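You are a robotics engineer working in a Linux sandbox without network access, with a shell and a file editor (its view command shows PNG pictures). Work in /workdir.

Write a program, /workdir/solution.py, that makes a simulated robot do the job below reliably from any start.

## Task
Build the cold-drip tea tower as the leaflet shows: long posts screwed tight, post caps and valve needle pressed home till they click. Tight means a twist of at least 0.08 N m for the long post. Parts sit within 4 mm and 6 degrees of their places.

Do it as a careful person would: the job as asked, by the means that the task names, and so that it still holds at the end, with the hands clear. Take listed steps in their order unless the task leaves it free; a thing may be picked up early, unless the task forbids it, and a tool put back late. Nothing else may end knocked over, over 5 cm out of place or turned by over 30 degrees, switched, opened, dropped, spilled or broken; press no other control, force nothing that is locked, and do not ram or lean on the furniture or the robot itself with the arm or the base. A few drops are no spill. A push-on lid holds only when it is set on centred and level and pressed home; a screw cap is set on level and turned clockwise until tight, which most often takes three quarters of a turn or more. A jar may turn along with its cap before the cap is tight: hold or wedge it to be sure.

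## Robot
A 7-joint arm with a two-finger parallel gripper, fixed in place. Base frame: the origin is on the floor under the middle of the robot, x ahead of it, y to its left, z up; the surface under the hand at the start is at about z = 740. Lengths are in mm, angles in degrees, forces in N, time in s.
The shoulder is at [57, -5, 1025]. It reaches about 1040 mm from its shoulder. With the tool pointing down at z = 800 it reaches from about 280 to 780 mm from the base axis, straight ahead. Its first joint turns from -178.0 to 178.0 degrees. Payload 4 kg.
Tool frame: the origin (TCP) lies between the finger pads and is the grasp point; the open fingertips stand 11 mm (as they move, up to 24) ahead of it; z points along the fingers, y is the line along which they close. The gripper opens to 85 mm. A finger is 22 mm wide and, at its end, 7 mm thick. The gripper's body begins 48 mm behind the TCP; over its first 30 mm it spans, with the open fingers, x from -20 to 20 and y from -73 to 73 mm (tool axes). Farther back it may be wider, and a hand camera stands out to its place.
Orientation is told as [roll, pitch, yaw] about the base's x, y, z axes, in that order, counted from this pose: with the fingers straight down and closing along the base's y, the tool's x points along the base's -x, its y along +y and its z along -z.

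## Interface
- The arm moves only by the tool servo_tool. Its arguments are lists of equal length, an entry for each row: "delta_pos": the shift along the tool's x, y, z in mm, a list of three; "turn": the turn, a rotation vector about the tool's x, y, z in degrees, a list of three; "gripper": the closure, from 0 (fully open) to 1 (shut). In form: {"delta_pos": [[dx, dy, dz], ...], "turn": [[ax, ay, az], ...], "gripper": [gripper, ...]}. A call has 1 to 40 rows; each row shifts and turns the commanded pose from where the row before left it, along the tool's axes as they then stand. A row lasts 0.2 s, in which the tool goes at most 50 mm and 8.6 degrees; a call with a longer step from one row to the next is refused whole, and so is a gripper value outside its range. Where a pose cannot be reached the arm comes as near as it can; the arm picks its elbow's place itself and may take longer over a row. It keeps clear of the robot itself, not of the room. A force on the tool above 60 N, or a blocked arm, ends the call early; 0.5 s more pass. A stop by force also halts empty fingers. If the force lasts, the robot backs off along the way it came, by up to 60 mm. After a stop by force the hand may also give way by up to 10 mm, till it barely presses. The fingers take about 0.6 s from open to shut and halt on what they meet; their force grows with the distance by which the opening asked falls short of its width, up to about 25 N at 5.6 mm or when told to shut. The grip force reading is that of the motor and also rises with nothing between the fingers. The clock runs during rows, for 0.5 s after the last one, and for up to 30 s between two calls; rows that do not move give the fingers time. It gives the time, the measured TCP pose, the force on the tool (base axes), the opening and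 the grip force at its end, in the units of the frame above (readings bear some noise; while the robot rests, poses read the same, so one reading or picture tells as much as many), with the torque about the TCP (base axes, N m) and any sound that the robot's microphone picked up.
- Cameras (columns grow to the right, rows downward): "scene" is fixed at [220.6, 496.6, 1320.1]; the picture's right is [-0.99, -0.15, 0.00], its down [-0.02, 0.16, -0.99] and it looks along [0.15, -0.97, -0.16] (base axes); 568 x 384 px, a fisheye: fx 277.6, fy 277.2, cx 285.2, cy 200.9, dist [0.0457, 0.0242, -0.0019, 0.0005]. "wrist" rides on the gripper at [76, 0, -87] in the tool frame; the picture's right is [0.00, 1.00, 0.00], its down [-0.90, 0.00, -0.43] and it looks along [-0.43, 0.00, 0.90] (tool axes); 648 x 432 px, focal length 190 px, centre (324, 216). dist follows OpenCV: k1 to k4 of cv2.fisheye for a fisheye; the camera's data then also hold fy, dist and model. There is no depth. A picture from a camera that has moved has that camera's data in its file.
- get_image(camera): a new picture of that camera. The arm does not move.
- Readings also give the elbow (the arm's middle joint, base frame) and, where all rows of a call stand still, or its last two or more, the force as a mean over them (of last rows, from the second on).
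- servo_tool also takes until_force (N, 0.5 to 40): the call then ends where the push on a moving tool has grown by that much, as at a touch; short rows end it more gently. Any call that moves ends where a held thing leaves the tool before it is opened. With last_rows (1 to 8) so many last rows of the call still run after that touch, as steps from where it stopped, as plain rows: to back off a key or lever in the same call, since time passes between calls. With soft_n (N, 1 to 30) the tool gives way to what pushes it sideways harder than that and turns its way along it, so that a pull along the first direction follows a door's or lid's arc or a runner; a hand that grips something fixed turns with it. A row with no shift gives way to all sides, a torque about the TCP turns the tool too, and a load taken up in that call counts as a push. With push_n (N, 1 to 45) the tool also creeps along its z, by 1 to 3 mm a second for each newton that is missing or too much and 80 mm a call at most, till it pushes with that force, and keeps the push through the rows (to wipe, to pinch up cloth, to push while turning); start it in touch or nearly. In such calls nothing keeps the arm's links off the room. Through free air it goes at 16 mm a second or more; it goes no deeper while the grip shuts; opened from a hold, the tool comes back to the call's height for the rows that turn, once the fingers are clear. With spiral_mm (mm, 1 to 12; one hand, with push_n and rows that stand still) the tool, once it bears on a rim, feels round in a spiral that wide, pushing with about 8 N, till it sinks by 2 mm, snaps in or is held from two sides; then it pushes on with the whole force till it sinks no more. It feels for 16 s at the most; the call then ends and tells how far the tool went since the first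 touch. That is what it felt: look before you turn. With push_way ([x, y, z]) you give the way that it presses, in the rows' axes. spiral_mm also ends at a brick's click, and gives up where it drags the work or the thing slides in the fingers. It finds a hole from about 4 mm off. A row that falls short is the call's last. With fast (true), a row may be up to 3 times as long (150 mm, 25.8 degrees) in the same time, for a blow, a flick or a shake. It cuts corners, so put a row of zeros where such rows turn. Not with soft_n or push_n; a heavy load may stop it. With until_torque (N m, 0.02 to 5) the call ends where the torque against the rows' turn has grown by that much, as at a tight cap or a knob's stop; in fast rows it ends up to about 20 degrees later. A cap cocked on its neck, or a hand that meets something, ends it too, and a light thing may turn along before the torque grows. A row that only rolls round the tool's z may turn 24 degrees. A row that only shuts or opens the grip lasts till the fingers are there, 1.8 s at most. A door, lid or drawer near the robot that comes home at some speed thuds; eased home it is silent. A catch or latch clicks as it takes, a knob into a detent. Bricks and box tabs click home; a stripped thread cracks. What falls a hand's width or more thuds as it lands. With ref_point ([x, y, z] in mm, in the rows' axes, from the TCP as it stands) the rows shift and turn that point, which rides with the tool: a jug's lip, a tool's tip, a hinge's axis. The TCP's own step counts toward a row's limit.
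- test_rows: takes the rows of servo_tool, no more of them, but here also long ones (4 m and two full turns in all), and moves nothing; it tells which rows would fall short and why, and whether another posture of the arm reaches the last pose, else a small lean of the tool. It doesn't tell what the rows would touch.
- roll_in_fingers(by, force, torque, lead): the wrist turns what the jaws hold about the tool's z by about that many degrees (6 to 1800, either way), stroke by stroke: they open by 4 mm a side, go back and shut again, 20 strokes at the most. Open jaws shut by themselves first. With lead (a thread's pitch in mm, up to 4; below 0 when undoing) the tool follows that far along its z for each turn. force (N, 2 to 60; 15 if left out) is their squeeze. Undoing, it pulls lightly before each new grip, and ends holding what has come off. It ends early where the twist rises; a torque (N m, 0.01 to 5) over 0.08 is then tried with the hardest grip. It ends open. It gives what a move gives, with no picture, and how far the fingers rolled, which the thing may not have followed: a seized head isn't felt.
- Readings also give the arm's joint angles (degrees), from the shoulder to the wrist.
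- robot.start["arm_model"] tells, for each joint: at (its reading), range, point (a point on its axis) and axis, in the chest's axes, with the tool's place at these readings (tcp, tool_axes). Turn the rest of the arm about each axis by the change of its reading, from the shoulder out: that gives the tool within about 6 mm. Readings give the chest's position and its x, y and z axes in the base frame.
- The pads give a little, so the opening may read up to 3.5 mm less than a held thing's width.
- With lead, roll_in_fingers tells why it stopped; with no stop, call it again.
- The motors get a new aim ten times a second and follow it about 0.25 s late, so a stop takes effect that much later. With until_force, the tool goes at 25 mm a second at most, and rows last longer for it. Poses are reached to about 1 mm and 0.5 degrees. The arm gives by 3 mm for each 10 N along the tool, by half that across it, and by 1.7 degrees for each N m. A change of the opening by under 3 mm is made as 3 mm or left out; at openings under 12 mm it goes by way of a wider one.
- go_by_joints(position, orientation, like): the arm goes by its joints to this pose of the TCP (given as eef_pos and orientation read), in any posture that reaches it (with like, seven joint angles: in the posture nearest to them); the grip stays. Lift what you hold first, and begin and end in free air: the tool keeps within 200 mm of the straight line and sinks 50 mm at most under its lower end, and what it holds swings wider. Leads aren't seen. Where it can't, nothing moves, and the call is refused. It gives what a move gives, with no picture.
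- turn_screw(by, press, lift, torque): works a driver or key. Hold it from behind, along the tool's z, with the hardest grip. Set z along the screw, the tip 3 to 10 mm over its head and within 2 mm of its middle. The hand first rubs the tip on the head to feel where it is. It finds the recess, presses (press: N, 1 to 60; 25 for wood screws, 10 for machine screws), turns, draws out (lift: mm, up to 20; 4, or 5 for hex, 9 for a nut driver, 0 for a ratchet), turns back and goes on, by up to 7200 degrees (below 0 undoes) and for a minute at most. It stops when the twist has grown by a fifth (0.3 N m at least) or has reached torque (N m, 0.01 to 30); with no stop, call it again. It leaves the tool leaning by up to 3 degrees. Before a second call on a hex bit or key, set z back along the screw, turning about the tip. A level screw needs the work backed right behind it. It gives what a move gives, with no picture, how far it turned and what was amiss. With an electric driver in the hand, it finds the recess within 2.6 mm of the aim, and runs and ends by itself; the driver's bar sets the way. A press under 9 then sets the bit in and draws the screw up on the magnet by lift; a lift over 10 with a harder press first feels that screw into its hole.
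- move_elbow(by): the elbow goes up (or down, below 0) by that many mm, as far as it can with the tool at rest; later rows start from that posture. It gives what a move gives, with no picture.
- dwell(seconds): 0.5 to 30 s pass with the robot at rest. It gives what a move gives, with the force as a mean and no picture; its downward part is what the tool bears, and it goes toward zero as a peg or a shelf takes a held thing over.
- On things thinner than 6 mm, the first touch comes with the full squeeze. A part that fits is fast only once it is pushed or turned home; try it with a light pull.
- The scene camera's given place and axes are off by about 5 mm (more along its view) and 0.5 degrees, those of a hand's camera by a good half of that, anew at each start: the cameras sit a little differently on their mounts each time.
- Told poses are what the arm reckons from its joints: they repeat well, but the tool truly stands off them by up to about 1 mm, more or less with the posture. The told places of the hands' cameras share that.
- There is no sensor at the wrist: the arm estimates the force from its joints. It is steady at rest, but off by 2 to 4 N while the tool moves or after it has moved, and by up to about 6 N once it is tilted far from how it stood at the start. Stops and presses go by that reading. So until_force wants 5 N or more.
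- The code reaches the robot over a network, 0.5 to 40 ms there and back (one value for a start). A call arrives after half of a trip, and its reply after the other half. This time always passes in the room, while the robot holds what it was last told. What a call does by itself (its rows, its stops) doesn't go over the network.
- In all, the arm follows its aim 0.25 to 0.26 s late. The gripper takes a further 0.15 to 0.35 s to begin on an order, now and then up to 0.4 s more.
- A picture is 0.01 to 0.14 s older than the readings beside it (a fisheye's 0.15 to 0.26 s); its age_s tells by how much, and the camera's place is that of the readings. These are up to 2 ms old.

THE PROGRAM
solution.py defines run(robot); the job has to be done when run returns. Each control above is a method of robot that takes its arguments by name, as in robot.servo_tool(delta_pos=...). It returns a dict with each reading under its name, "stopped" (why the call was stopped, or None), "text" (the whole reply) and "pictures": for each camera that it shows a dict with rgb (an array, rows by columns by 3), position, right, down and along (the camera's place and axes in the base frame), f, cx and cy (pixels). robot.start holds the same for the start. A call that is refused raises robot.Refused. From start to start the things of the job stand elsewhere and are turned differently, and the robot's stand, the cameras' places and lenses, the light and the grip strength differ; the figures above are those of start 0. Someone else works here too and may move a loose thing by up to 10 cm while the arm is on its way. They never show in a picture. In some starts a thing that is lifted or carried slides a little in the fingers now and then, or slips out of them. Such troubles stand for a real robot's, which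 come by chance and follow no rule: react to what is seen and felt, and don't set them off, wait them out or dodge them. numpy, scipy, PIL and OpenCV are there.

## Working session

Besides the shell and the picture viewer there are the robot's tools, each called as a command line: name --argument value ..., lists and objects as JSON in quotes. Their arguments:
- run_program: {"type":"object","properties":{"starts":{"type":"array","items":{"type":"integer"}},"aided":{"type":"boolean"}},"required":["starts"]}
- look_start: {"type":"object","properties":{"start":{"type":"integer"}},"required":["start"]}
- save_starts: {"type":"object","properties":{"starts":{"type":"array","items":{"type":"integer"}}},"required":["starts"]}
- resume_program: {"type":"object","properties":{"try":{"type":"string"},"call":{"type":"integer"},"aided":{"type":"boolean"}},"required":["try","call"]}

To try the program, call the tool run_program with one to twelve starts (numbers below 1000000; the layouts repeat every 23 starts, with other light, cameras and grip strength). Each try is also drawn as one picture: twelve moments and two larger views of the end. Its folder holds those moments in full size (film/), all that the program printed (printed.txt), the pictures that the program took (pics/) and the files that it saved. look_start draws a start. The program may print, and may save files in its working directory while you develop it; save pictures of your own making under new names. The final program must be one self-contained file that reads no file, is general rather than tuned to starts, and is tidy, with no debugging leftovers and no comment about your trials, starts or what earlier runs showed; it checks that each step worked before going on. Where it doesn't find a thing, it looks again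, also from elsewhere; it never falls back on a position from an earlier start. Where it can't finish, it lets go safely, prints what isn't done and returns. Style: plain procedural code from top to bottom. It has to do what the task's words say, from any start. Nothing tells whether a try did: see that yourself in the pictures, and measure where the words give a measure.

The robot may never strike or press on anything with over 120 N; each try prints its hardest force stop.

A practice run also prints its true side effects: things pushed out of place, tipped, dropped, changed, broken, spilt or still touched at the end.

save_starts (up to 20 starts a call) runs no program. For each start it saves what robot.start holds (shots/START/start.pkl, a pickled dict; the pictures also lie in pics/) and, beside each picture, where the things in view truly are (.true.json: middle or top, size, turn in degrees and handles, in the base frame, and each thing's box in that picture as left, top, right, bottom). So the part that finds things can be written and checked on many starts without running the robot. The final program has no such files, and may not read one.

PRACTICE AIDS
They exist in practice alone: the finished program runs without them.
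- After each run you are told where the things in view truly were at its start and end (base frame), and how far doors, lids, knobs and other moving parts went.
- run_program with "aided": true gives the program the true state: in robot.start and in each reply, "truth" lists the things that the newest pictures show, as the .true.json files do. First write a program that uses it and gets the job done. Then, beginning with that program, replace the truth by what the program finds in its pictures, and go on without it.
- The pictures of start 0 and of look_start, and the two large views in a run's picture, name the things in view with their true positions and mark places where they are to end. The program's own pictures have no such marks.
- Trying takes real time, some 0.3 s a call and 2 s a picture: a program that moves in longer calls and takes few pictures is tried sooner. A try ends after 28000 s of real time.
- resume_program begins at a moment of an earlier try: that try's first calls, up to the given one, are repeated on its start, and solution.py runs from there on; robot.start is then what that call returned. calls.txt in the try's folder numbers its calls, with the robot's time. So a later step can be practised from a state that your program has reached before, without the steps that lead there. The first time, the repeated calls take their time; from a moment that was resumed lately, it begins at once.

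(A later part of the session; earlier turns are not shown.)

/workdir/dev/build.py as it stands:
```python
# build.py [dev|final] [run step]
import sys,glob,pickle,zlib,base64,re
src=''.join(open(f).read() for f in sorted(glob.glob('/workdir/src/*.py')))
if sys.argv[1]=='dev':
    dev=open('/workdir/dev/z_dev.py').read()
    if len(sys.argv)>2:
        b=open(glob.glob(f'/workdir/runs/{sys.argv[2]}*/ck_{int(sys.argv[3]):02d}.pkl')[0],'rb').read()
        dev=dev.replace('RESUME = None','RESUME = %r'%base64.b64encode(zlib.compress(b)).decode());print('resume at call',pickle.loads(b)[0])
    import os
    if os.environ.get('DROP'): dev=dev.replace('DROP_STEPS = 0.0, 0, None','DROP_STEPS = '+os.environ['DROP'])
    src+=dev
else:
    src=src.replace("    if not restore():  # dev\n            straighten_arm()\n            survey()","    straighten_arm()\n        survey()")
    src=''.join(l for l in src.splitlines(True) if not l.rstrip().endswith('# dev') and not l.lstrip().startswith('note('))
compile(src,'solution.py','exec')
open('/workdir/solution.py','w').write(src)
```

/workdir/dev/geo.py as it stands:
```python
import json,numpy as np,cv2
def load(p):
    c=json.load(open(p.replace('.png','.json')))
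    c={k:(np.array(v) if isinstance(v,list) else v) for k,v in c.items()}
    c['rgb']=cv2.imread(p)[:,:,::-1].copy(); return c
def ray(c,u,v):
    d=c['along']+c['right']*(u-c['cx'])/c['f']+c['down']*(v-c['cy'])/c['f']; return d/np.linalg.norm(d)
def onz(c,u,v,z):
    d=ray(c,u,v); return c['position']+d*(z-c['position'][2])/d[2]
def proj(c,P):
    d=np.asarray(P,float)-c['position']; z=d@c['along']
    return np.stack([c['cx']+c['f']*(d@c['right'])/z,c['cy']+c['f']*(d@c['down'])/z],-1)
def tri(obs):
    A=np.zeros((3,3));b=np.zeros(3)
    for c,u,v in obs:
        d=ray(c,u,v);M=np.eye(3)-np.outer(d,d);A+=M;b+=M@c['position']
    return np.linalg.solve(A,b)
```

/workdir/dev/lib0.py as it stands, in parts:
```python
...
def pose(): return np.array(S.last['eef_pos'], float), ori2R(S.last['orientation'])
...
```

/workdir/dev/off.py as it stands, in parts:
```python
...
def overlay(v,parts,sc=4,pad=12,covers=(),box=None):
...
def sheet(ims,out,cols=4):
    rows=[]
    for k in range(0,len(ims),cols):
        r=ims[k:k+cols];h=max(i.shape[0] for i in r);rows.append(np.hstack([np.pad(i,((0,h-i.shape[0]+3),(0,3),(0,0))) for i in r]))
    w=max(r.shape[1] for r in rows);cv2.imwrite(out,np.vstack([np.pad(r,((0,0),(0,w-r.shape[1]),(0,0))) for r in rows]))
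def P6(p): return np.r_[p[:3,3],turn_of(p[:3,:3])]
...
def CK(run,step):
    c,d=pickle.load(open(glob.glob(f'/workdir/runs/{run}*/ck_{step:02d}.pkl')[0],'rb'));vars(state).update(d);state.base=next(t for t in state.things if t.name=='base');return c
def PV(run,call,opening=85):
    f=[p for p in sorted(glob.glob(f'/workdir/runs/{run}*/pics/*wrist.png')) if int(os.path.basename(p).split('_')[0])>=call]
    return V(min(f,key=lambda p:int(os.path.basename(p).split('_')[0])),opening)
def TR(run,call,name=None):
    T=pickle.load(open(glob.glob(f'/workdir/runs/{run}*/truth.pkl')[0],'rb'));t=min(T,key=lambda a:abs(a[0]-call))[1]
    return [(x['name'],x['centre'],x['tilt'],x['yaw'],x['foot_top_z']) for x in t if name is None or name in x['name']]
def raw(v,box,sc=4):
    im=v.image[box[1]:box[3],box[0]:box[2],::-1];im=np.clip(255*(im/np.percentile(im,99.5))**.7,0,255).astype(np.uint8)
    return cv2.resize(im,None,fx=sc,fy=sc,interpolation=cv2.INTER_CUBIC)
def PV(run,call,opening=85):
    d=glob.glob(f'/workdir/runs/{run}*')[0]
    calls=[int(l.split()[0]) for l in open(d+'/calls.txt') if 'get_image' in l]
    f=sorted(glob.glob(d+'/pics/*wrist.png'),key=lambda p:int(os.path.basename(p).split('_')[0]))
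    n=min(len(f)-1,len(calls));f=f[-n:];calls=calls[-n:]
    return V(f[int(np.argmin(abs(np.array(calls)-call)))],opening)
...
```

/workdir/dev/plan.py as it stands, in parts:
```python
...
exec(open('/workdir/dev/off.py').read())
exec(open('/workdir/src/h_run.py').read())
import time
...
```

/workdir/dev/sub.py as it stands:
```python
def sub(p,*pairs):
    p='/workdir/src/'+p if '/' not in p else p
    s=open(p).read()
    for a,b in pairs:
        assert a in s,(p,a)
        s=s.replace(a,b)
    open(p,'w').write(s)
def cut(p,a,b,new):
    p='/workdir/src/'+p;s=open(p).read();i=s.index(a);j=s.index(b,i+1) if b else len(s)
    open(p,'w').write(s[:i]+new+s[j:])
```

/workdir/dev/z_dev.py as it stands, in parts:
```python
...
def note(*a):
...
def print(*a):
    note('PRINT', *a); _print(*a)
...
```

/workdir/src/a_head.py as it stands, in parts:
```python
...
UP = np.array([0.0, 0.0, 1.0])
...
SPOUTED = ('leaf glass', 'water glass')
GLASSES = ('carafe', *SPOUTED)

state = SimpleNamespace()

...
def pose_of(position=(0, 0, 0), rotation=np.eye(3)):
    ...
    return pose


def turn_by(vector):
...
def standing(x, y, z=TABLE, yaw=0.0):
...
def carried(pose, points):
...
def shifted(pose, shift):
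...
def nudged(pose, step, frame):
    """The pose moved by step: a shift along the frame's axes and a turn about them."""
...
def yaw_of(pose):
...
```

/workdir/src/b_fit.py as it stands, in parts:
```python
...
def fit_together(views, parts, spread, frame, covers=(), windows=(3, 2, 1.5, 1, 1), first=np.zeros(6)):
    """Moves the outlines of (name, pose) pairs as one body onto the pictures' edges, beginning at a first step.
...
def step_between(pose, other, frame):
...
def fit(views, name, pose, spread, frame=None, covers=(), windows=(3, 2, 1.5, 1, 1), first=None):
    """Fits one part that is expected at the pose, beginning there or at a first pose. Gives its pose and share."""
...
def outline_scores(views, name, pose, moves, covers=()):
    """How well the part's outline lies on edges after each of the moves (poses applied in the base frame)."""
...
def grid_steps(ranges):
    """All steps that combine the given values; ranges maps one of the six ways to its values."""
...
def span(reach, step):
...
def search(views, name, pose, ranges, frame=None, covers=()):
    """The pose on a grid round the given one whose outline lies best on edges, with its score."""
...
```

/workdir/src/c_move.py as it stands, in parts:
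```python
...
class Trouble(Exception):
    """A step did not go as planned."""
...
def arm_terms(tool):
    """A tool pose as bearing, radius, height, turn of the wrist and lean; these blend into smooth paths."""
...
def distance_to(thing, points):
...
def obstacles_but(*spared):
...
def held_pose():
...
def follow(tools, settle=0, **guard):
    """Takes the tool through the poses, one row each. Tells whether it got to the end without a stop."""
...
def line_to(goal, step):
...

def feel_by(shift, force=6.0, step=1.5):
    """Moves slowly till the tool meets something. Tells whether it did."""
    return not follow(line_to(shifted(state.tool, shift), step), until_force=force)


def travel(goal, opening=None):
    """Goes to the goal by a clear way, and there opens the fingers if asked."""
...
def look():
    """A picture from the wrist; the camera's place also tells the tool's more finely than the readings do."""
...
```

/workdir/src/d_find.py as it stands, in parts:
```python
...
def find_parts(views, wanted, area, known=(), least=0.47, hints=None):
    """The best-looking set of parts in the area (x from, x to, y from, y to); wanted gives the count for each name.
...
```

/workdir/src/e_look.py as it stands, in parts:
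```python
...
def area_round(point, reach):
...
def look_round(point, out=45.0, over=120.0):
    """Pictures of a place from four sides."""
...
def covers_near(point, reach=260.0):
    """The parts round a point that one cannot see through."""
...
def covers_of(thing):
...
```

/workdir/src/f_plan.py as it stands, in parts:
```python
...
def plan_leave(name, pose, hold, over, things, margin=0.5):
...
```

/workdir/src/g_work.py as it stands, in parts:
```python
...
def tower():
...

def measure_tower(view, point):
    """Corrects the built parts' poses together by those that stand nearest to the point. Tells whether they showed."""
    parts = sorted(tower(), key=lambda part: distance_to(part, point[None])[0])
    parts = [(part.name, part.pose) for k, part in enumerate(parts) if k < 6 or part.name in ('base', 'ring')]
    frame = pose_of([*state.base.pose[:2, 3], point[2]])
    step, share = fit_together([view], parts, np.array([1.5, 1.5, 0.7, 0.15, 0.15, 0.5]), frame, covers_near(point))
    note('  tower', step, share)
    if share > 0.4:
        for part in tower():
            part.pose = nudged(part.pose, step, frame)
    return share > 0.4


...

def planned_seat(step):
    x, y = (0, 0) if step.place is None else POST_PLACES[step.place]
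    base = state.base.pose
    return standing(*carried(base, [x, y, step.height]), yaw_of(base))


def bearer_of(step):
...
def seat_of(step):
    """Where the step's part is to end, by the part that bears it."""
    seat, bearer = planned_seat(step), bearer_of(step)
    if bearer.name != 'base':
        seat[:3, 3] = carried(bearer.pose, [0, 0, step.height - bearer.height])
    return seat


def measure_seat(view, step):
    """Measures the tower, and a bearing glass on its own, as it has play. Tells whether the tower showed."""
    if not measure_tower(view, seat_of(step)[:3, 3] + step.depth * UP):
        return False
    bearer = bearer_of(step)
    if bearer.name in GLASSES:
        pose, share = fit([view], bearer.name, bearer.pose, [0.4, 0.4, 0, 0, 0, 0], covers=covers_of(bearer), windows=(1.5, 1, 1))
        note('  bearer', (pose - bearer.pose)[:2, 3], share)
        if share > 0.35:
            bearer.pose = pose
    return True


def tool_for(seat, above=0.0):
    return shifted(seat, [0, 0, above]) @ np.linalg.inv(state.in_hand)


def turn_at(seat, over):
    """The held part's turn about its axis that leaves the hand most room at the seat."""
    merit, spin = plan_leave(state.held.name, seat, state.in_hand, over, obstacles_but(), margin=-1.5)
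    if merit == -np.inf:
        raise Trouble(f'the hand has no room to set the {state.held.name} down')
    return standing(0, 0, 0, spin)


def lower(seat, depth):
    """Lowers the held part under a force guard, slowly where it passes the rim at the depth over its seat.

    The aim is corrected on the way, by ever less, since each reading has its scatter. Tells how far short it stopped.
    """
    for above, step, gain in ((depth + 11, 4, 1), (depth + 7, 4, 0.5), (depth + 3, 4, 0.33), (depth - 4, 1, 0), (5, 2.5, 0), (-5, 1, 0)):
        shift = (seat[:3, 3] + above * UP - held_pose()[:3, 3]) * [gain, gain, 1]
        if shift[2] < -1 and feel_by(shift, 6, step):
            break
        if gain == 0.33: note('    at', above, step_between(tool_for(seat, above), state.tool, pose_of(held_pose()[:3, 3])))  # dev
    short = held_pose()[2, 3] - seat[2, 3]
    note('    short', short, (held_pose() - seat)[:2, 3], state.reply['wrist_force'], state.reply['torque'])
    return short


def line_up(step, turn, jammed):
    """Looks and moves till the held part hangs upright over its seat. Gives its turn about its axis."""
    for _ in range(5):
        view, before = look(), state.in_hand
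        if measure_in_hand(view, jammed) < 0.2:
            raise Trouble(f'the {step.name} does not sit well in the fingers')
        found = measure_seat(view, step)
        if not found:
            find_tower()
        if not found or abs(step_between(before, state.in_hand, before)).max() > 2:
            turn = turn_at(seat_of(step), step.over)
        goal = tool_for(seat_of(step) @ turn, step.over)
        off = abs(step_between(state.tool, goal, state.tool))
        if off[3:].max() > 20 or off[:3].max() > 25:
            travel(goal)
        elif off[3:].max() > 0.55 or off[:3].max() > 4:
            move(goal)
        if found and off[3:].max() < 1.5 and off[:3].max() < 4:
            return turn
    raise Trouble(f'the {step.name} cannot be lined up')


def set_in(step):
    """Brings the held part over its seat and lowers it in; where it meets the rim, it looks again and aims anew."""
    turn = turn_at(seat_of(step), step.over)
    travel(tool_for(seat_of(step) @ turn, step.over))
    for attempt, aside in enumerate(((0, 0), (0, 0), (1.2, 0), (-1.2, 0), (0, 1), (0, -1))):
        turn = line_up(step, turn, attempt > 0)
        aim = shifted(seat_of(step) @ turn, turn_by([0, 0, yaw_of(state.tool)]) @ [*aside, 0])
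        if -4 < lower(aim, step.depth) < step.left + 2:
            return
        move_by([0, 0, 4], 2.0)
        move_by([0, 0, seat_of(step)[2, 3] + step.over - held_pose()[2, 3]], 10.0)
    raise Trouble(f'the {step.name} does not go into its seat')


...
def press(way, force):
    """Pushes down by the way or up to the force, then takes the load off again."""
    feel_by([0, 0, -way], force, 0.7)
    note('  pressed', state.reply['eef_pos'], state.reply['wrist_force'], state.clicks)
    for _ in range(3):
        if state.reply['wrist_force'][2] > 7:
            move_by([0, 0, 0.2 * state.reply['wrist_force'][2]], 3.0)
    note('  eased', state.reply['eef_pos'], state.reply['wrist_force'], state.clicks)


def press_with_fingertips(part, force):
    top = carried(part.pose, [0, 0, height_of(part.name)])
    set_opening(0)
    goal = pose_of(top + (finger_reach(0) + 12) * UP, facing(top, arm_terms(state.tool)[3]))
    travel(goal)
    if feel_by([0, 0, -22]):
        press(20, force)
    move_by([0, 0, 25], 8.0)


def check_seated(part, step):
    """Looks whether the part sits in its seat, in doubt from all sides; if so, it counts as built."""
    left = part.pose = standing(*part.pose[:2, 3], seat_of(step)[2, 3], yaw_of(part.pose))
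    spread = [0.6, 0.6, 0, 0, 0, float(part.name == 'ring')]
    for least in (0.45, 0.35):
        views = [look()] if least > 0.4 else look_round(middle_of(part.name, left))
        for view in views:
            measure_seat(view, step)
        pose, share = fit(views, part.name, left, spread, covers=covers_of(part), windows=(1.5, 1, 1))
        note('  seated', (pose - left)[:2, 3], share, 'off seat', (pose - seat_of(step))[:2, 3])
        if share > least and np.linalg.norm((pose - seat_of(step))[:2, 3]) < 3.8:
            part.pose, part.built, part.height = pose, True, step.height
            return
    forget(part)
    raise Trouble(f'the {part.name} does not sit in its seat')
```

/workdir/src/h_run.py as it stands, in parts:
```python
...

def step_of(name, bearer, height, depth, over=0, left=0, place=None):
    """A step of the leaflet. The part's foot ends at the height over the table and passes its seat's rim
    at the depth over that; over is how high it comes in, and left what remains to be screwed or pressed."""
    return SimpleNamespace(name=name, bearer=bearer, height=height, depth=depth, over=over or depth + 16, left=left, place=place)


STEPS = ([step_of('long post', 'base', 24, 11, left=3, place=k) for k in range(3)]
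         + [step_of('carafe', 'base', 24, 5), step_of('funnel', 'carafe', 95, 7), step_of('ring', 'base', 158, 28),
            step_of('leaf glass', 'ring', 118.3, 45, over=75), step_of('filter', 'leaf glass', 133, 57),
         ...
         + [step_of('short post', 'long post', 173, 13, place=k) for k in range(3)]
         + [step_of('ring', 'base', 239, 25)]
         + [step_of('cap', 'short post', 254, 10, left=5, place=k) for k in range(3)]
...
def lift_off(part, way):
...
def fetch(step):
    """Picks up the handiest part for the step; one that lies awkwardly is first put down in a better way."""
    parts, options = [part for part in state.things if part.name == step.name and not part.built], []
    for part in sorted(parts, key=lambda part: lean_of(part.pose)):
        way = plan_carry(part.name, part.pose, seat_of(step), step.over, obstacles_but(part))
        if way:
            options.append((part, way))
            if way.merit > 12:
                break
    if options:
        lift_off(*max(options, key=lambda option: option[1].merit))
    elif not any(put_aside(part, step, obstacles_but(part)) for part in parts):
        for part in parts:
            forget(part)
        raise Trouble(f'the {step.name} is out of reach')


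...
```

```bash
cd /workdir && cat > dev/q.py <<'E'
exec(open('/workdir/dev/off.py').read())
ims=[]
CK('032_start51',16)
v=PV('032_start51',416,58)
ims.append(raw(v,(0,0,648,432),1.3))
print(arm_terms(v.tool))
CK('032_start64',12)
v=PV('032_start64',397,53)
parts=[(t.name,t.pose) for t in tower()]
ims.append(overlay(v,parts,sc=1.3,box=(0,0,648,432)))
sheet(ims,'/workdir/v/a.png',2)
for t in tower(): print(t.name,P6(t.pose), carried(np.linalg.inv(state.base.pose),t.pose[:3,3]))
print(TR('032_start64',397))
E
python dev/q.py
```

```text
[  -2.65  532.8  1105.89   28.92   21.67  -39.3 ]
ring [519.44 -70.64 898.43  -0.1    0.06  30.01] [ -0.53  -0.59 157.35]
base [519.84 -71.39 741.08  -0.56   0.06  30.26] [ 0.  0. -0.]
carafe [520.27 -71.32 764.96   0.01  -0.22 -59.75] [ 0.32 -0.37 23.88]
spreader [521.29 -69.96 923.95   0.01  -0.15 -10.14] [  1.32  -1.16 182.87]
filter [520.87 -69.6  873.88   0.01  -0.08 -10.07] [  1.32  -0.18 132.81]
funnel [520.44 -71.11 836.    -0.13  -0.09  -4.98] [ 0.32 -0.92 94.92]
long post [ 486.8  -129.06  764.97   -0.49   -0.1    30.15] [-57.68 -33.37  23.37]
long post [487.36 -14.39 764.07  -0.73  -0.06  30.17] [ 0.59 65.39 23.59]
long post [586.02 -72.4  765.72  -0.31  -0.21  29.62] [ 56.57 -34.45  24.53]
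short post [585.84 -71.36 914.63  -0.     0.    -9.8 ] [ 56.4  -34.82 173.44]
short post [ 486.03 -128.15  913.72    0.16   -0.09  -15.02] [-58.42 -33.56 172.13]
leaf glass [519.84 -70.25 858.96  -0.13   0.12  45.76] [  0.15  -0.09 117.88]
short post [485.9  -13.64 913.28   0.06  -0.05   0.24] [ -0.83  65.42 172.8 ]
[('tower base', [519.0, -72.0, 757.0], 0, -90.0, [740.0, 775.0]), ('short post', [585.0, -72.0, 959.0], 0, 55.0, [913.0, 1004.0]), ('short post', [486.0, -129.0, 959.0], 0, 50.0, [913.0, 1004.0]), ('short post', [486.0, -15.0, 959.0], 0, 66.0, [913.0, 1004.0]), ('shelf ring', [519.0, -72.0, 906.0], 0, 150.0, [898.0, 913.0]), ('shelf ring', [519.0, -70.0, 1029.0], 0, 151.0, [1021.0, 1037.0]), ('glass carafe', [519.0, -72.0, 803.0], 0, -23.0, [764.0, 842.0]), ('carafe funnel', [519.0, -72.0, 843.0], 0, 76.0, [835.0, 852.0]), ('short leaf glass', [520.0, -71.0, 894.0], 0, -59.0, [858.0, 930.0]), ('tall water glass', [381.0, -556.0, 787.0], 0, 16.0, [740.0, 834.0]), ('stemmed leaf filter', [520.0, -71.0, 910.0], 0, -45.0, [873.0, 947.0]), ('drip spreader', [521.0, -71.0, 932.0], 0, 36.0, [923.0, 940.0]), ('ice grid', [516.0, -521.0, 773.0], 0, -59.0, [740.0, 806.0]), ('wooden lid', [531.0, -244.0, 748.0], 0, -124.0, [740.0, 757.0]), ('long post', [486.0, -15.0, 845.0], 0, 71.0, [764.0, 926.0]), ('post cap', [404.0, -282.0, 750.0], 0, -105.0, [740.0, 761.0])]
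```

View /workdir/v/a.png

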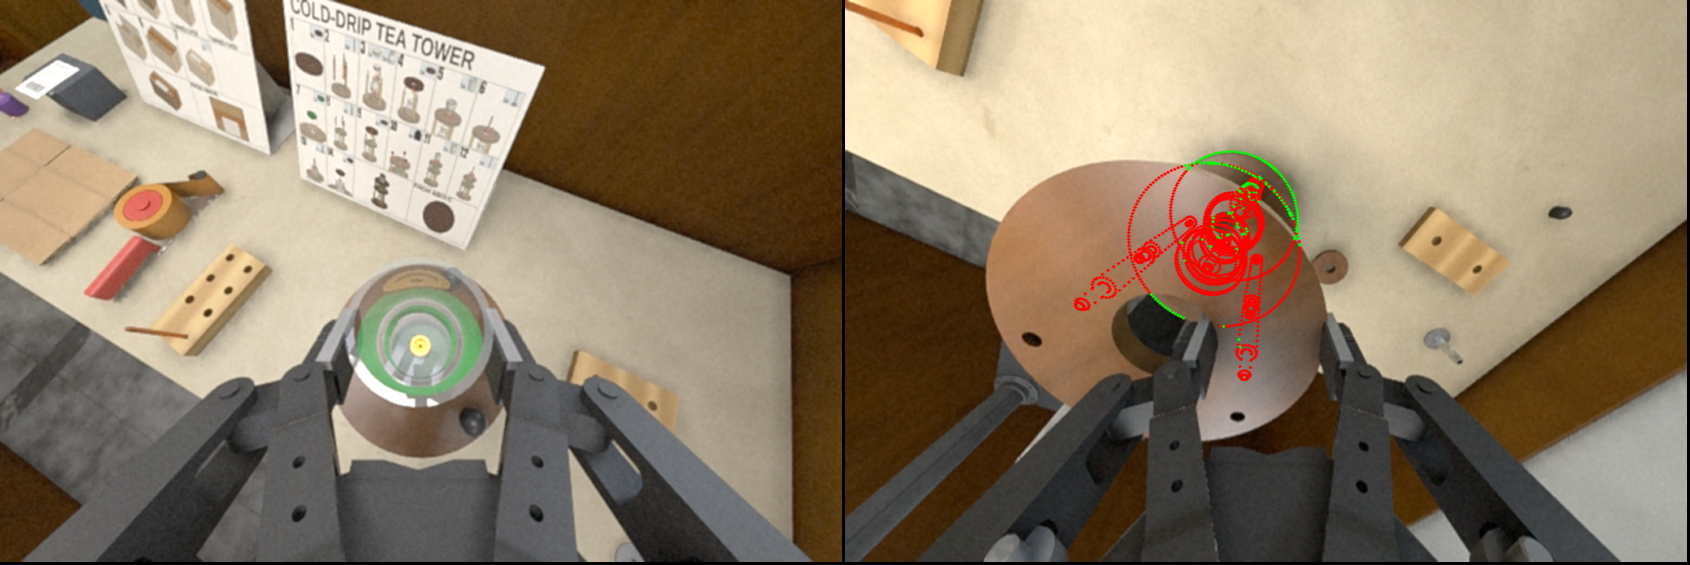

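```bash
cd /workdir && cat > dev/J.py <<'E'
import sys,glob,re,numpy as np
for f in sorted(glob.glob(f'/workdir/runs/{sys.argv[1]}*/moves.txt')):
    L=[l for l in open(f)];J=np.array([eval(re.search(r'J (\[.*?\])',l).group(1)) for l in L])
    print(f.split('/')[-2],'min',J[3:].min(0),'max',J[3:].max(0))
    last=False
    for l,j in list(zip(L,J))[3:]:
        bad=abs(j[2])>60 or abs(j[6])>165
        if bad and not last: print('   ',l[:200].rstrip())
        last=bad
E
python dev/J.py 032 | head -40; sed -n 1,311p src/d_find.py | grep -n "^def \|^[A-Z_]* =" ; grep -n "^def \|^[A-Z_]* =" src/d_more.py
```

```text
032_start51 min [ -81.5    7.  -109.8   21.5  -42.6   20.3 -171.6] max [ 60.4  81.5  55.7 117.9  77.2 111.  128.2]
    59 roll_in_fingers 0 167.9 [565.1, 34.7, 890.9] [-0.2, -0.3, -18.3] J [34.8, 43.3, 54.0, 89.2, -37.0, 66.5, -171.6] E [304.1, 159.9, 1327.0] F [-0.5, -0.3, 0.4] 24.8 None []
    82 roll_in_fingers 0 291.2 [569.3, -80.3, 890.1] [0.3, -0.5, -28.0] J [21.3, 44.4, 54.2, 87.5, -38.2, 67.4, -168.1] E [340.8, 101.0, 1322.0] F [-0.3, -1.1, -0.1] 24.8 None []
    595 servo_tool 8 1295.8 [545.8, 151.1, 1104.3] [10.8, -10.8, -28.7] J [-21.1, 26.3, -62.0, 77.7, 28.7, 75.1, 113.0] E [225.9, -73.0, 1405.2] F [-0.5, -0.4, -1.7] 57.3 None []
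    605 servo_tool 8 1314.7 [551.6, 140.0, 1128.3] [14.5, -8.8, -37.1] J [-23.4, 24.4, -60.6, 75.1, 24.7, 75.6, 109.6] E [212.0, -74.9, 1409.9] F [-2.2, -1.3, -2.7] 57.3 None []
    720 servo_tool 8 1553.2 [545.8, 151.4, 1100.8] [10.8, -10.3, -28.9] J [-20.7, 26.3, -60.9, 77.9, 28.0, 74.7, 113.3] E [226.0, -72.0, 1405.1] F [-2.1, -1.4, -3.1] 57.9 None []
    740 servo_tool 8 1597.9 [545.9, 150.3, 1103.5] [10.7, -10.5, -28.7] J [-21.1, 26.6, -62.1, 77.5, 28.8, 75.5, 113.0] E [227.9, -73.9, 1404.1] F [-0.2, -0.5, -2.0] 57.9 None []
    750 servo_tool 8 1616.8 [551.3, 141.1, 1128.3] [14.4, -9.5, -37.6] J [-23.5, 24.6, -61.9, 75.5, 26.3, 75.6, 107.9] E [212.0, -76.0, 1410.0] F [-0.8, -1.3, -2.7] 57.9 None []
    792 servo_tool 8 1691.1 [592.2, -25.3, 1126.2] [-0.1, 45.0, -153.3] J [-71.5, 19.0, -67.2, 98.2, -13.9, 37.9, 46.3] E [92.9, -127.2, 1424.8] F [-1.6, -2.6, -1.1] 58.9 None []
    813 servo_tool 7 1737.0 [591.5, -25.8, 1107.0] [-0.2, 45.9, -152.7] J [-74.3, 23.9, -73.5, 101.3, -6.1, 33.0, 41.8] E [95.0, -162.0, 1411.9] F [-2.6, -2.7, -1.3] 58.9 None []
    844 servo_tool 27 1808.8 [546.8, 151.3, 920.1] [10.5, -10.6, -28.8] J [-21.9, 41.1, -64.1, 100.1, 51.9, 54.3, 91.6] E [308.9, -109.9, 1346.2] F [-1.7, -2.2, -1.5] 58.9 None []
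    882 servo_tool 27 1892.6 [546.6, 151.2, 920.2] [10.8, -10.4, -28.5] J [-22.1, 40.9, -63.8, 100.2, 51.1, 53.7, 92.5] E [308.0, -110.1, 1347.0] F [-0.8, -0.7, -2.5] 58.4 None []
    916 servo_tool 8 1944.5 [591.7, -24.8, 1125.9] [0.4, 44.6, -153.0] J [-71.1, 18.6, -66.8, 98.2, -13.6, 38.0, 46.0] E [93.0, -124.1, 1425.8] F [-1.7, -2.7, -0.7] 58.9 None []
    936 servo_tool 8 1988.5 [589.7, -28.8, 1106.6] [-16.0, 36.1, -179.1] J [-65.6, 20.6, -64.2, 95.5, -4.4, 42.2, 17.0] E [110.9, -133.2, 1421.1] F [-1.1, -0.8, -1.6] 58.4 None []
    955 servo_tool 8 2031.1 [583.9, -32.7, 1105.3] [-25.2, 19.8, 152.3] J [-58.7, 21.2, -60.6, 89.3, 3.5, 51.8, -20.2] E [128.9, -130.1, 1418.9] F [-1.8, -3.0, -0.4] 58.4 None []
    972 servo_tool 30 2073.1 [388.5, -449.0, 958.4] [0.1, 0.1, 179.9] J [-81.5, 51.8, -64.7, 68.3, 45.5, 85.0, 24.0] E [99.0, -324.9, 1290.0] F [-0.3, -1.7, -0.9] 58.4 None []
    984 servo_tool 10 2089.2 [440.0, 40.3, 959.1] [0.0, 14.0, 179.6] J [-48.1, 18.8, -69.0, 117.0, 31.0, 46.3, -38.0] E [139.9, -103.1, 1425.2] F [-1.2, -2.1, -2.0] 58.4 None []
    1012 servo_tool 22 2143.6 [547.2, 151.9, 969.1] [0.1, 0.1, -27.7] J [-16.7, 49.6, -72.4, 77.8, 46.7, 84.8, 99.7] E [360.0, -100.9, 1302.0] F [-0.3, -1.6, -0.8] 58.4 None []
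    1041 servo_tool 8 2193.4 [593.1, -25.0, 1198.2] [-0.6, 44.7, -152.3] J [-74.5, 20.1, -75.3, 85.8, -6.1, 50.7, 37.2] E [87.1, -137.1, 1421.8] F [-1.2, -2.6, -1.9] 58.4 None []
    1061 servo_tool 10 2238.6 [389.6, 36.7, 960.8] [-0.3, 0.5, -179.8] J [-43.9, 18.6, -62.7, 112.6, 19.1, 59.5, -27.1] E [146.9, -95.9, 1425.0] F [-1.2, -2.4, -3.1] 58.4 None []
    1127 servo_tool 8 2346.6 [545.0, 151.4, 1104.3] [10.6, -10.4, -28.7] J [-23.1, 29.1, -68.3, 77.3, 33.2, 77.5, 109.7] E [240.1, -87.2, 1395.0] F [-2.0, -1.0, -2.1] 58.4 None []
    1174 servo_tool 8 2436.5 [593.2, -24.4, 1196.8] [0.8, 45.3, -152.0] J [-75.7, 19.3, -76.1, 87.4, -6.4, 48.7, 37.4] E [82.9, -132.0, 1423.9] F [-0.8, -2.3, -1.5] 58.4 None []
    1194 servo_tool 8 2480.9 [589.7, -28.7, 1106.3] [-16.1, 36.4, -179.1] J [-69.8, 25.3, -74.1, 95.7, 7.0, 41.7, 7.6] E [110.9, -167.0, 1408.1] F [-0.7, -3.1, 0.0] 58.4 None []
    1226 servo_tool 27 2554.7 [545.1, 151.7, 920.3] [10.7, -10.4, -28.7] J [-25.2, 47.7, -74.8, 100.2, 60.5, 61.8, 85.4] E [333.9, -140.0, 1312.0] F [-0.3, -2.4, -1.0] 58.4 None []
    1260 servo_tool 8 2606.5 [714.6, -86.8, 1103.9] [0.4, 44.8, -164.7] J [-56.0, 40.5, -72.0, 81.8, 38.6, 40.0, 0.0] E [201.9, -228.0, 1348.9] F [-1.1, -2.1, -0.1] 58.4 None []
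    1278 servo_tool 8 2646.5 [575.8, -42.6, 1102.1] [-15.3, -4.3, 98.2] J [-47.3, 30.6, -65.6, 74.8, 25.0, 75.6, -96.3] E [195.0, -160.0, 1390.0] F [-1.1, -2.0, -0.8] 58.4 None []
    1299 servo_tool 8 2692.5 [576.2, -42.5, 1103.3] [-15.2, -4.3, 97.6] J [-46.3, 29.6, -63.2, 74.6, 23.4, 75.3, -95.7] E [194.2, -153.0, 1393.0] F [-2.1, -2.0, -1.5] 58.4 None []
    1335 servo_tool 26 2773.2 [545.7, 151.1, 920.3] [10.7, -10.5, -28.5] J [-25.8, 49.7, -77.5, 100.2, 62.8, 64.0, 84.2] E [341.1, -147.0, 1301.9] F [-0.1, -1.9, 0.3] 58.4 None []
    1359 servo_tool 8 2824.7 [580.7, -37.7, 1103.3] [-23.0, 4.7, 127.0] J [-53.9, 27.1, -65.6, 81.6, 17.7, 64.3, -60.9] E [163.0, -155.8, 1402.1] F [-3.0, -3.5, -0.7] 58.4 None []
    1388 servo_tool 8 2866.3 [699.8, -78.7, 1096.0] [0.2, 44.8, -162.5] J [-59.4, 44.1, -79.5, 85.1, 45.8, 41.5, -3.4] E [196.9, -252.9, 1332.1] F [-1.0, -2.6, 0.9] 58.4 None []
    1405 servo_tool 8 2904.4 [572.9, -47.3, 1101.7] [-5.2, -5.8, 68.0] J [-38.8, 33.9, -61.2, 66.2, 27.9, 87.4, -127.1] E [234.1, -151.1, 1377.0] F [-1.6, -2.5, -1.3] 58.4 None []
    1428 servo_tool 8 2955.1 [580.8, -37.8, 1103.2] [-23.4, 5.0, 125.9] J [-53.7, 26.0, -64.4, 82.4, 16.7, 63.0, -61.1] E [159.1, -149.9, 1405.0] F [-0.7, -2.7, -0.5] 58.4 None []
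    1447 servo_tool 8 2997.6 [579.7, -35.5, 1102.5] [-17.7, 11.6, 88.5] J [-34.9, 26.5, -61.4, 79.5, 41.5, 76.7, -117.2] E [205.1, -112.1, 1404.0] F [-1.7, -3.2, -0.1] 58.4 None []
    1460 servo_tool 35 3026.2 [724.6, 103.7, 970.0] [-0.3, 0.0, -126.0] J [0.4, 65.4, -61.1, 22.1, 54.4, 102.9, 33.8] E [440.0, -6.1, 1204.9] F [-0.3, -2.9, -0.3] 58.4 None []
    1485 servo_tool 8 3081.7 [579.0, -35.3, 1104.1] [-18.1, 10.9, 89.1] J [-36.4, 26.4, -62.7, 79.9, 41.0, 76.0, -116.5] E [200.8, -115.0, 1404.1] F [-1.5, -3.0, -0.2] 57.9 None []
032_start54 min [ -49.9    3.7  -26.    37.2  -80.4   21.2 -175.5] max [ 67.9  62.4  84.9 132.4  17.2 105.3 118.8]
    70 roll_in_fingers 0 184.6 [431.2, 137.9, 888.9] [0.2, -0.7, -20.3] J [67.9, 39.7, 73.8, 111.9, -43.8, 62.4, -175.5] E [172.1, 249.9, 1345.0] F [0.8, -0.2, 0.4] 24.8 None []
    92 roll_in_fingers 0 307.3 [431.1, 23.2, 887.6] [0.0, -0.4, -45.4] J [55.9, 45.2, 84.9, 116.0, -49.5, 68.1, -175.4] E [239.0, 244.9, 1317.0] F [-0.5, -0.3, 1.4] 24.8 None []
    95 servo_tool 5 335.3 [430.5, 23.1, 967.5] [-0.2, 0.3, 58.5] J [49.5, 19.6, 60.2, 107.8, -18.6, 63.3, -103.7] E [162.0, 106.1, 1419.1] F [0.1, 0.7, 1.1] 24.8 None []
    115 roll_in_fingers 0 429.6 [530.6, 80.3, 888.8] [-0.1, -0.8, -20.2] J [45.3, 42.1, 59.3, 96.0, -39.4, 64.6, -175.2] E [267.1, 197.1, 1333.0] F [-0.6, 0.3, -0.2] 24.8 None []
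5:KIT = {'base': 1, 'ring': 2, 'long post': 3, 'short post': 3, 'needle': 1, 'carafe': 1, 'leaf glass': 1,
7:MATERIAL = {'base': 'wood', 'ring': 'wood', 'lid': 'wood', 'long post': 'brass', 'short post': 'brass',
11:RESTS = {'ring': (0,), 'long post': (0, 90), 'short post': (0, 90), 'needle': (90,), 'cap': (0, 90, 125, 180),
14:CELL = 3.0
17:def hues(image):
23:def plane(xs, ys, z):
27:def table_hue(view):
34:def material_in(view, material):
59:def material_of(name, fallen):
64:def open_pixels(view):
76:def shown(view, points):
80:def material_at(views, material, points, doubt=0.05):
89:def bare_table(views, points):
96:def table_edges(views):
106:def disc(radius):
111:def mean_over(image, kernel):
115:def peaks(scores, xs, ys, apart, count, least):
124:def height_of(name):
128:def radius_of(name):
132:def middle_of(name, pose):
136:def sections(name):
143:def resting(name, x, y, tilt, heading):
150:def nearest_views(views, point, count):
155:def body_points(name):
164:def silhouette(view, name, pose):
176:def colour_match(views, name, pose, covers=()):
193:def likeness(views, name, pose, share, covers=()):
204:def turned_to_marks(views, name, pose, covers=()):
210:def settle(views, name, pose, reach, covers=()):
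222:def candidates(views, name, xs, ys, free, layers):
251:def overlap(one, other):
256:def find_parts(views, wanted, area, known=(), least=0.47, hints=None):
278:def find_leaflets(views, near, far, right):
295:def find_other_things(views, area):
5:def solid_points(name, grown, count):
14:def stray_material(views, name, area):
34:def climb(scores_of, pose, middle, reach, turn):
45:def rough_poses(views, name, area, count):
78:def distinct(name, poses, count):
88:def heading_of(pose):
92:def footing(name, pose):
102:def fit_freely(views, name, pose):
121:def fallen_options(views, name, area, hints):
```

```bash
cd /workdir && cat dev/sub.py && cat > dev/q.py <<'E'
exec(open('dev/sub.py').read())
cut('src/g_work.py','def measure_tower(view, point):','def planned_seat(step):','''def shift_tower(step, frame):
    for part in tower():
        part.pose = nudged(part.pose, step, frame)


def measure_tower(view, parts, height, spread=1.5, windows=(3, 2, 1.5, 1, 1)):
    """Corrects the tower's place and turn, as they appear at the height, by some of its parts. Tells whether they showed."""
    frame = pose_of([*state.base.pose[:2, 3], height])
    step, share = fit_together([view], [(part.name, part.pose) for part in parts], np.array([spread, spread, 0.8, 0.2, 0.2, 0.5]),
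                               frame, covers_near(frame[:3, 3]), windows)
    note('  tower', step, share)
    if share > 0.4:
        shift_tower(step * [1, 1, 0, 0, 0, 1], frame)
    return share > 0.4


def find_tower():
    """Looks for the base anew; what is built on it has gone along with it, and the posts tell its turn."""
    base = state.base
    for pictures in (lambda: look_round(base.pose[:3, 3]), sweep):
        views = pictures()
        for found in find_parts(views, {'base': 1}, area_round(base.pose[:3, 3], 260), least=0.3):
            note('tower found', P6(found.pose), P6(base.pose))
            shift_tower(np.r_[(found.pose - base.pose)[:2, 3], 0, 0, 0, 0], np.eye(4))
            marks = [('base marks', base.pose)] + [(part.name, part.pose) for part in tower() if part.name in ('long post', 'short post')]
            frame = pose_of(base.pose[:3, 3])
            shift_tower(max(grid_steps({5: span(60, 1.5)}), key=lambda step: sum(
                outline_scores(views, name, nudged(pose, step, frame), np.eye(4)[None])[0] for name, pose in marks)), frame)
            note('tower turned', P6(base.pose))
            return
    raise Trouble('the base is not in sight')


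''')
cut('src/g_work.py','def measure_seat(view, step):','def tool_for(seat, above=0.0):','''def measure_seat(view, step):
    """Measures the tower by the parts near the seat, then a ring's posts or a bearing glass alone. Tells whether it showed."""
    rim = seat_of(step)[:3, 3] + step.depth * UP
    parts = sorted(tower(), key=lambda part: distance_to(part, rim[None])[0])
    if not measure_tower(view, parts[:6] + [part for part in parts[6:] if part.name in ('base', 'ring')], rim[2]):
        return False
    bearer = bearer_of(step)
    if step.name == 'ring':
        measure_tower(view, [part for part in parts if part.name == step.bearer], rim[2], 0.6, (1.5, 1, 1))
    elif bearer.name in GLASSES:
        pose, share = fit([view], bearer.name, bearer.pose, [0.4, 0.4, 0, 0, 0, 0], covers=covers_of(bearer), windows=(1.5, 1, 1))
        note('  bearer', (pose - bearer.pose)[:2, 3], share)
        if share > 0.35:
            bearer.pose = pose
    return True


def sight_seat(step, part, hold):
    """Measures a seat that the held part will hide: with the empty hand, from the very pose in which it will come back."""
    for _ in range(3):
        _, spin = plan_leave(step.name, seat_of(step), hold, step.over, obstacles_but(part))
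        travel(seat_of(step) @ standing(0, 0, step.over, spin) @ np.linalg.inv(hold))
        if measure_seat(look(), step):
            return
        find_tower()
    raise Trouble('the tower cannot be measured')


''')
sub('src/g_work.py',
("    if bearer.name != 'base':\n        seat[:3, 3] = carried(bearer.pose, [0, 0, step.height - bearer.height])\n","    if bearer.name in GLASSES:\n        seat[:2, 3] = bearer.pose[:2, 3]\n"),
('''"""Where the step's part is to end, by the part that bears it."""''','''"""Where the step's part is to end; a glass that bears it has some play."""'''),
('''        shift = (seat[:3, 3] + above * UP - held_pose()[:3, 3]) * [gain, gain, 1]
        if shift[2] < -1 and feel_by(shift, 6, step):
            break
''','''        foot = pose_of(held_pose()[:3, 3])
        way = step_between(held_pose(), shifted(seat, above * UP), foot) * [gain, gain, 1, gain, gain, gain]
        if way[2] < -1 and feel_to(nudged(state.tool, way, foot), 6, step):
            break
'''),
("        found = measure_seat(view, step)\n","        found = step.hidden or measure_seat(view, step)\n"),
('''    for attempt, aside in enumerate(((0, 0), (0, 0), (1.2, 0), (-1.2, 0), (0, 1), (0, -1))):
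        turn = line_up(step, turn, attempt > 0)
        aim = shifted(seat_of(step) @ turn, turn_by([0, 0, yaw_of(state.tool)]) @ [*aside, 0])
''','''    asides = [(0, 0, 0), (0, 0, 0), (1.2, 0, 0), (-1.2, 0, 0), (0, 1, 0), (0, -1, 0)] + [(0, 0, 1), (0, 0, -1)] * (step.name == 'ring')
    for attempt, (x, y, yaw) in enumerate(asides):
        turn = line_up(step, turn, attempt > 0)
        aim = shifted(seat_of(step) @ turn @ standing(0, 0, 0, yaw), turn_by([0, 0, yaw_of(state.tool)]) @ [x, y, 0])
'''),
("            part.pose, part.built, part.height = pose, True, step.height\n","            part.pose, part.built = seat_of(step) if part.name in SNUG else pose, True\n"),
("    if feel_by([0, 0, -22]):","    if feel_to(shifted(state.tool, [0, 0, -22])):"),
("    feel_by([0, 0, -way], force, 0.7)","    feel_to(shifted(state.tool, [0, 0, -way]), force, 0.7)"),
)
sub('src/c_move.py',('''def feel_by(shift, force=6.0, step=1.5):
    """Moves slowly till the tool meets something. Tells whether it did."""
    return not follow(line_to(shifted(state.tool, shift), step), until_force=force)''','''def feel_to(goal, force=6.0, step=1.5):
    """Moves slowly toward the goal till the tool meets something. Tells whether it did."""
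    return not follow(line_to(goal, step), until_force=force)'''))
sub('src/a_head.py',("GLASSES = ('carafe', *SPOUTED)\n","GLASSES = ('carafe', *SPOUTED)\nSNUG = ('long post', 'short post', 'ring', 'cap')\n"))
sub('src/h_run.py',
('''def step_of(name, bearer, height, depth, over=0, left=0, place=None):
    """A step of the leaflet. The part's foot ends at the height over the table and passes its seat's rim
    at the depth over that; over is how high it comes in, and left what remains to be screwed or pressed."""
    return SimpleNamespace(name=name, bearer=bearer, height=height, depth=depth, over=over or depth + 16, left=left, place=place)
''','''def step_of(name, bearer, height, depth, over=0, left=0, place=None):
    """A step of the leaflet. The part's foot ends at the height over the table and passes its seat's rim
    at the depth over that; over is how high it comes in, and left what remains to be screwed or pressed."""
    return SimpleNamespace(name=name, bearer=bearer, height=height, depth=depth, over=over or depth + 16, left=left, place=place,
                           hidden=name in ('ring', 'spreader', 'lid', *SPOUTED))
'''),
("step_of('ring', 'base', 158, 28)","step_of('ring', 'long post', 158, 28)"),
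("step_of('ring', 'base', 239, 25)","step_of('ring', 'short post', 239, 25)"),
('''        lift_off(*max(options, key=lambda option: option[1].merit))
''','''        part, way = max(options, key=lambda option: option[1].merit)
        if step.hidden:
            sight_seat(step, part, way.hold)
        lift_off(part, way)
'''))
E
python dev/q.py && grep -n "feel_by\|\.height" src/*.py
```

```text
def sub(p,*pairs):
    p='/workdir/src/'+p if '/' not in p else p
    s=open(p).read()
    for a,b in pairs:
        assert a in s,(p,a)
        s=s.replace(a,b)
    open(p,'w').write(s)
def cut(p,a,b,new):
    p='/workdir/src/'+p;s=open(p).read();i=s.index(a);j=s.index(b,i+1) if b else len(s)
    open(p,'w').write(s[:i]+new+s[j:])Traceback (most recent call last):
  File "/workdir/dev/q.py", line 2, in <module>
    cut('src/g_work.py','def measure_tower(view, point):','def planned_seat(step):','''def shift_tower(step, frame):
    ~~~^^^^^^^^^^^^^^^^^^^^^^^^^^^^^^^^^^^^^^^^^^^^^^^^^^^^^^^^^^^^^^^^^^^^^^^^^^^^^^^^^^^^^^^^^^^^^^^^^^^^^^^^^^^^^
        for part in tower():
        ^^^^^^^^^^^^^^^^^^^^
    ...<30 lines>...
    
    
    ''')
    ^^^^
  File "<string>", line 9, in cut
FileNotFoundError: [Errno 2] No such file or directory: '/workdir/src/src/g_work.py'
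```

```bash
cd /workdir && sed -i "s|    p='/workdir/src/'+p;s=open|    p='/workdir/src/'+p if '/' not in p else p;s=open|" dev/sub.py && python dev/q.py && grep -n "feel_by\|\.height" src/*.py; python dev/build.py dev
```

```text
src/g_work.py:129:    return standing(*carried(base, [x, y, step.height]), yaw_of(base))
```

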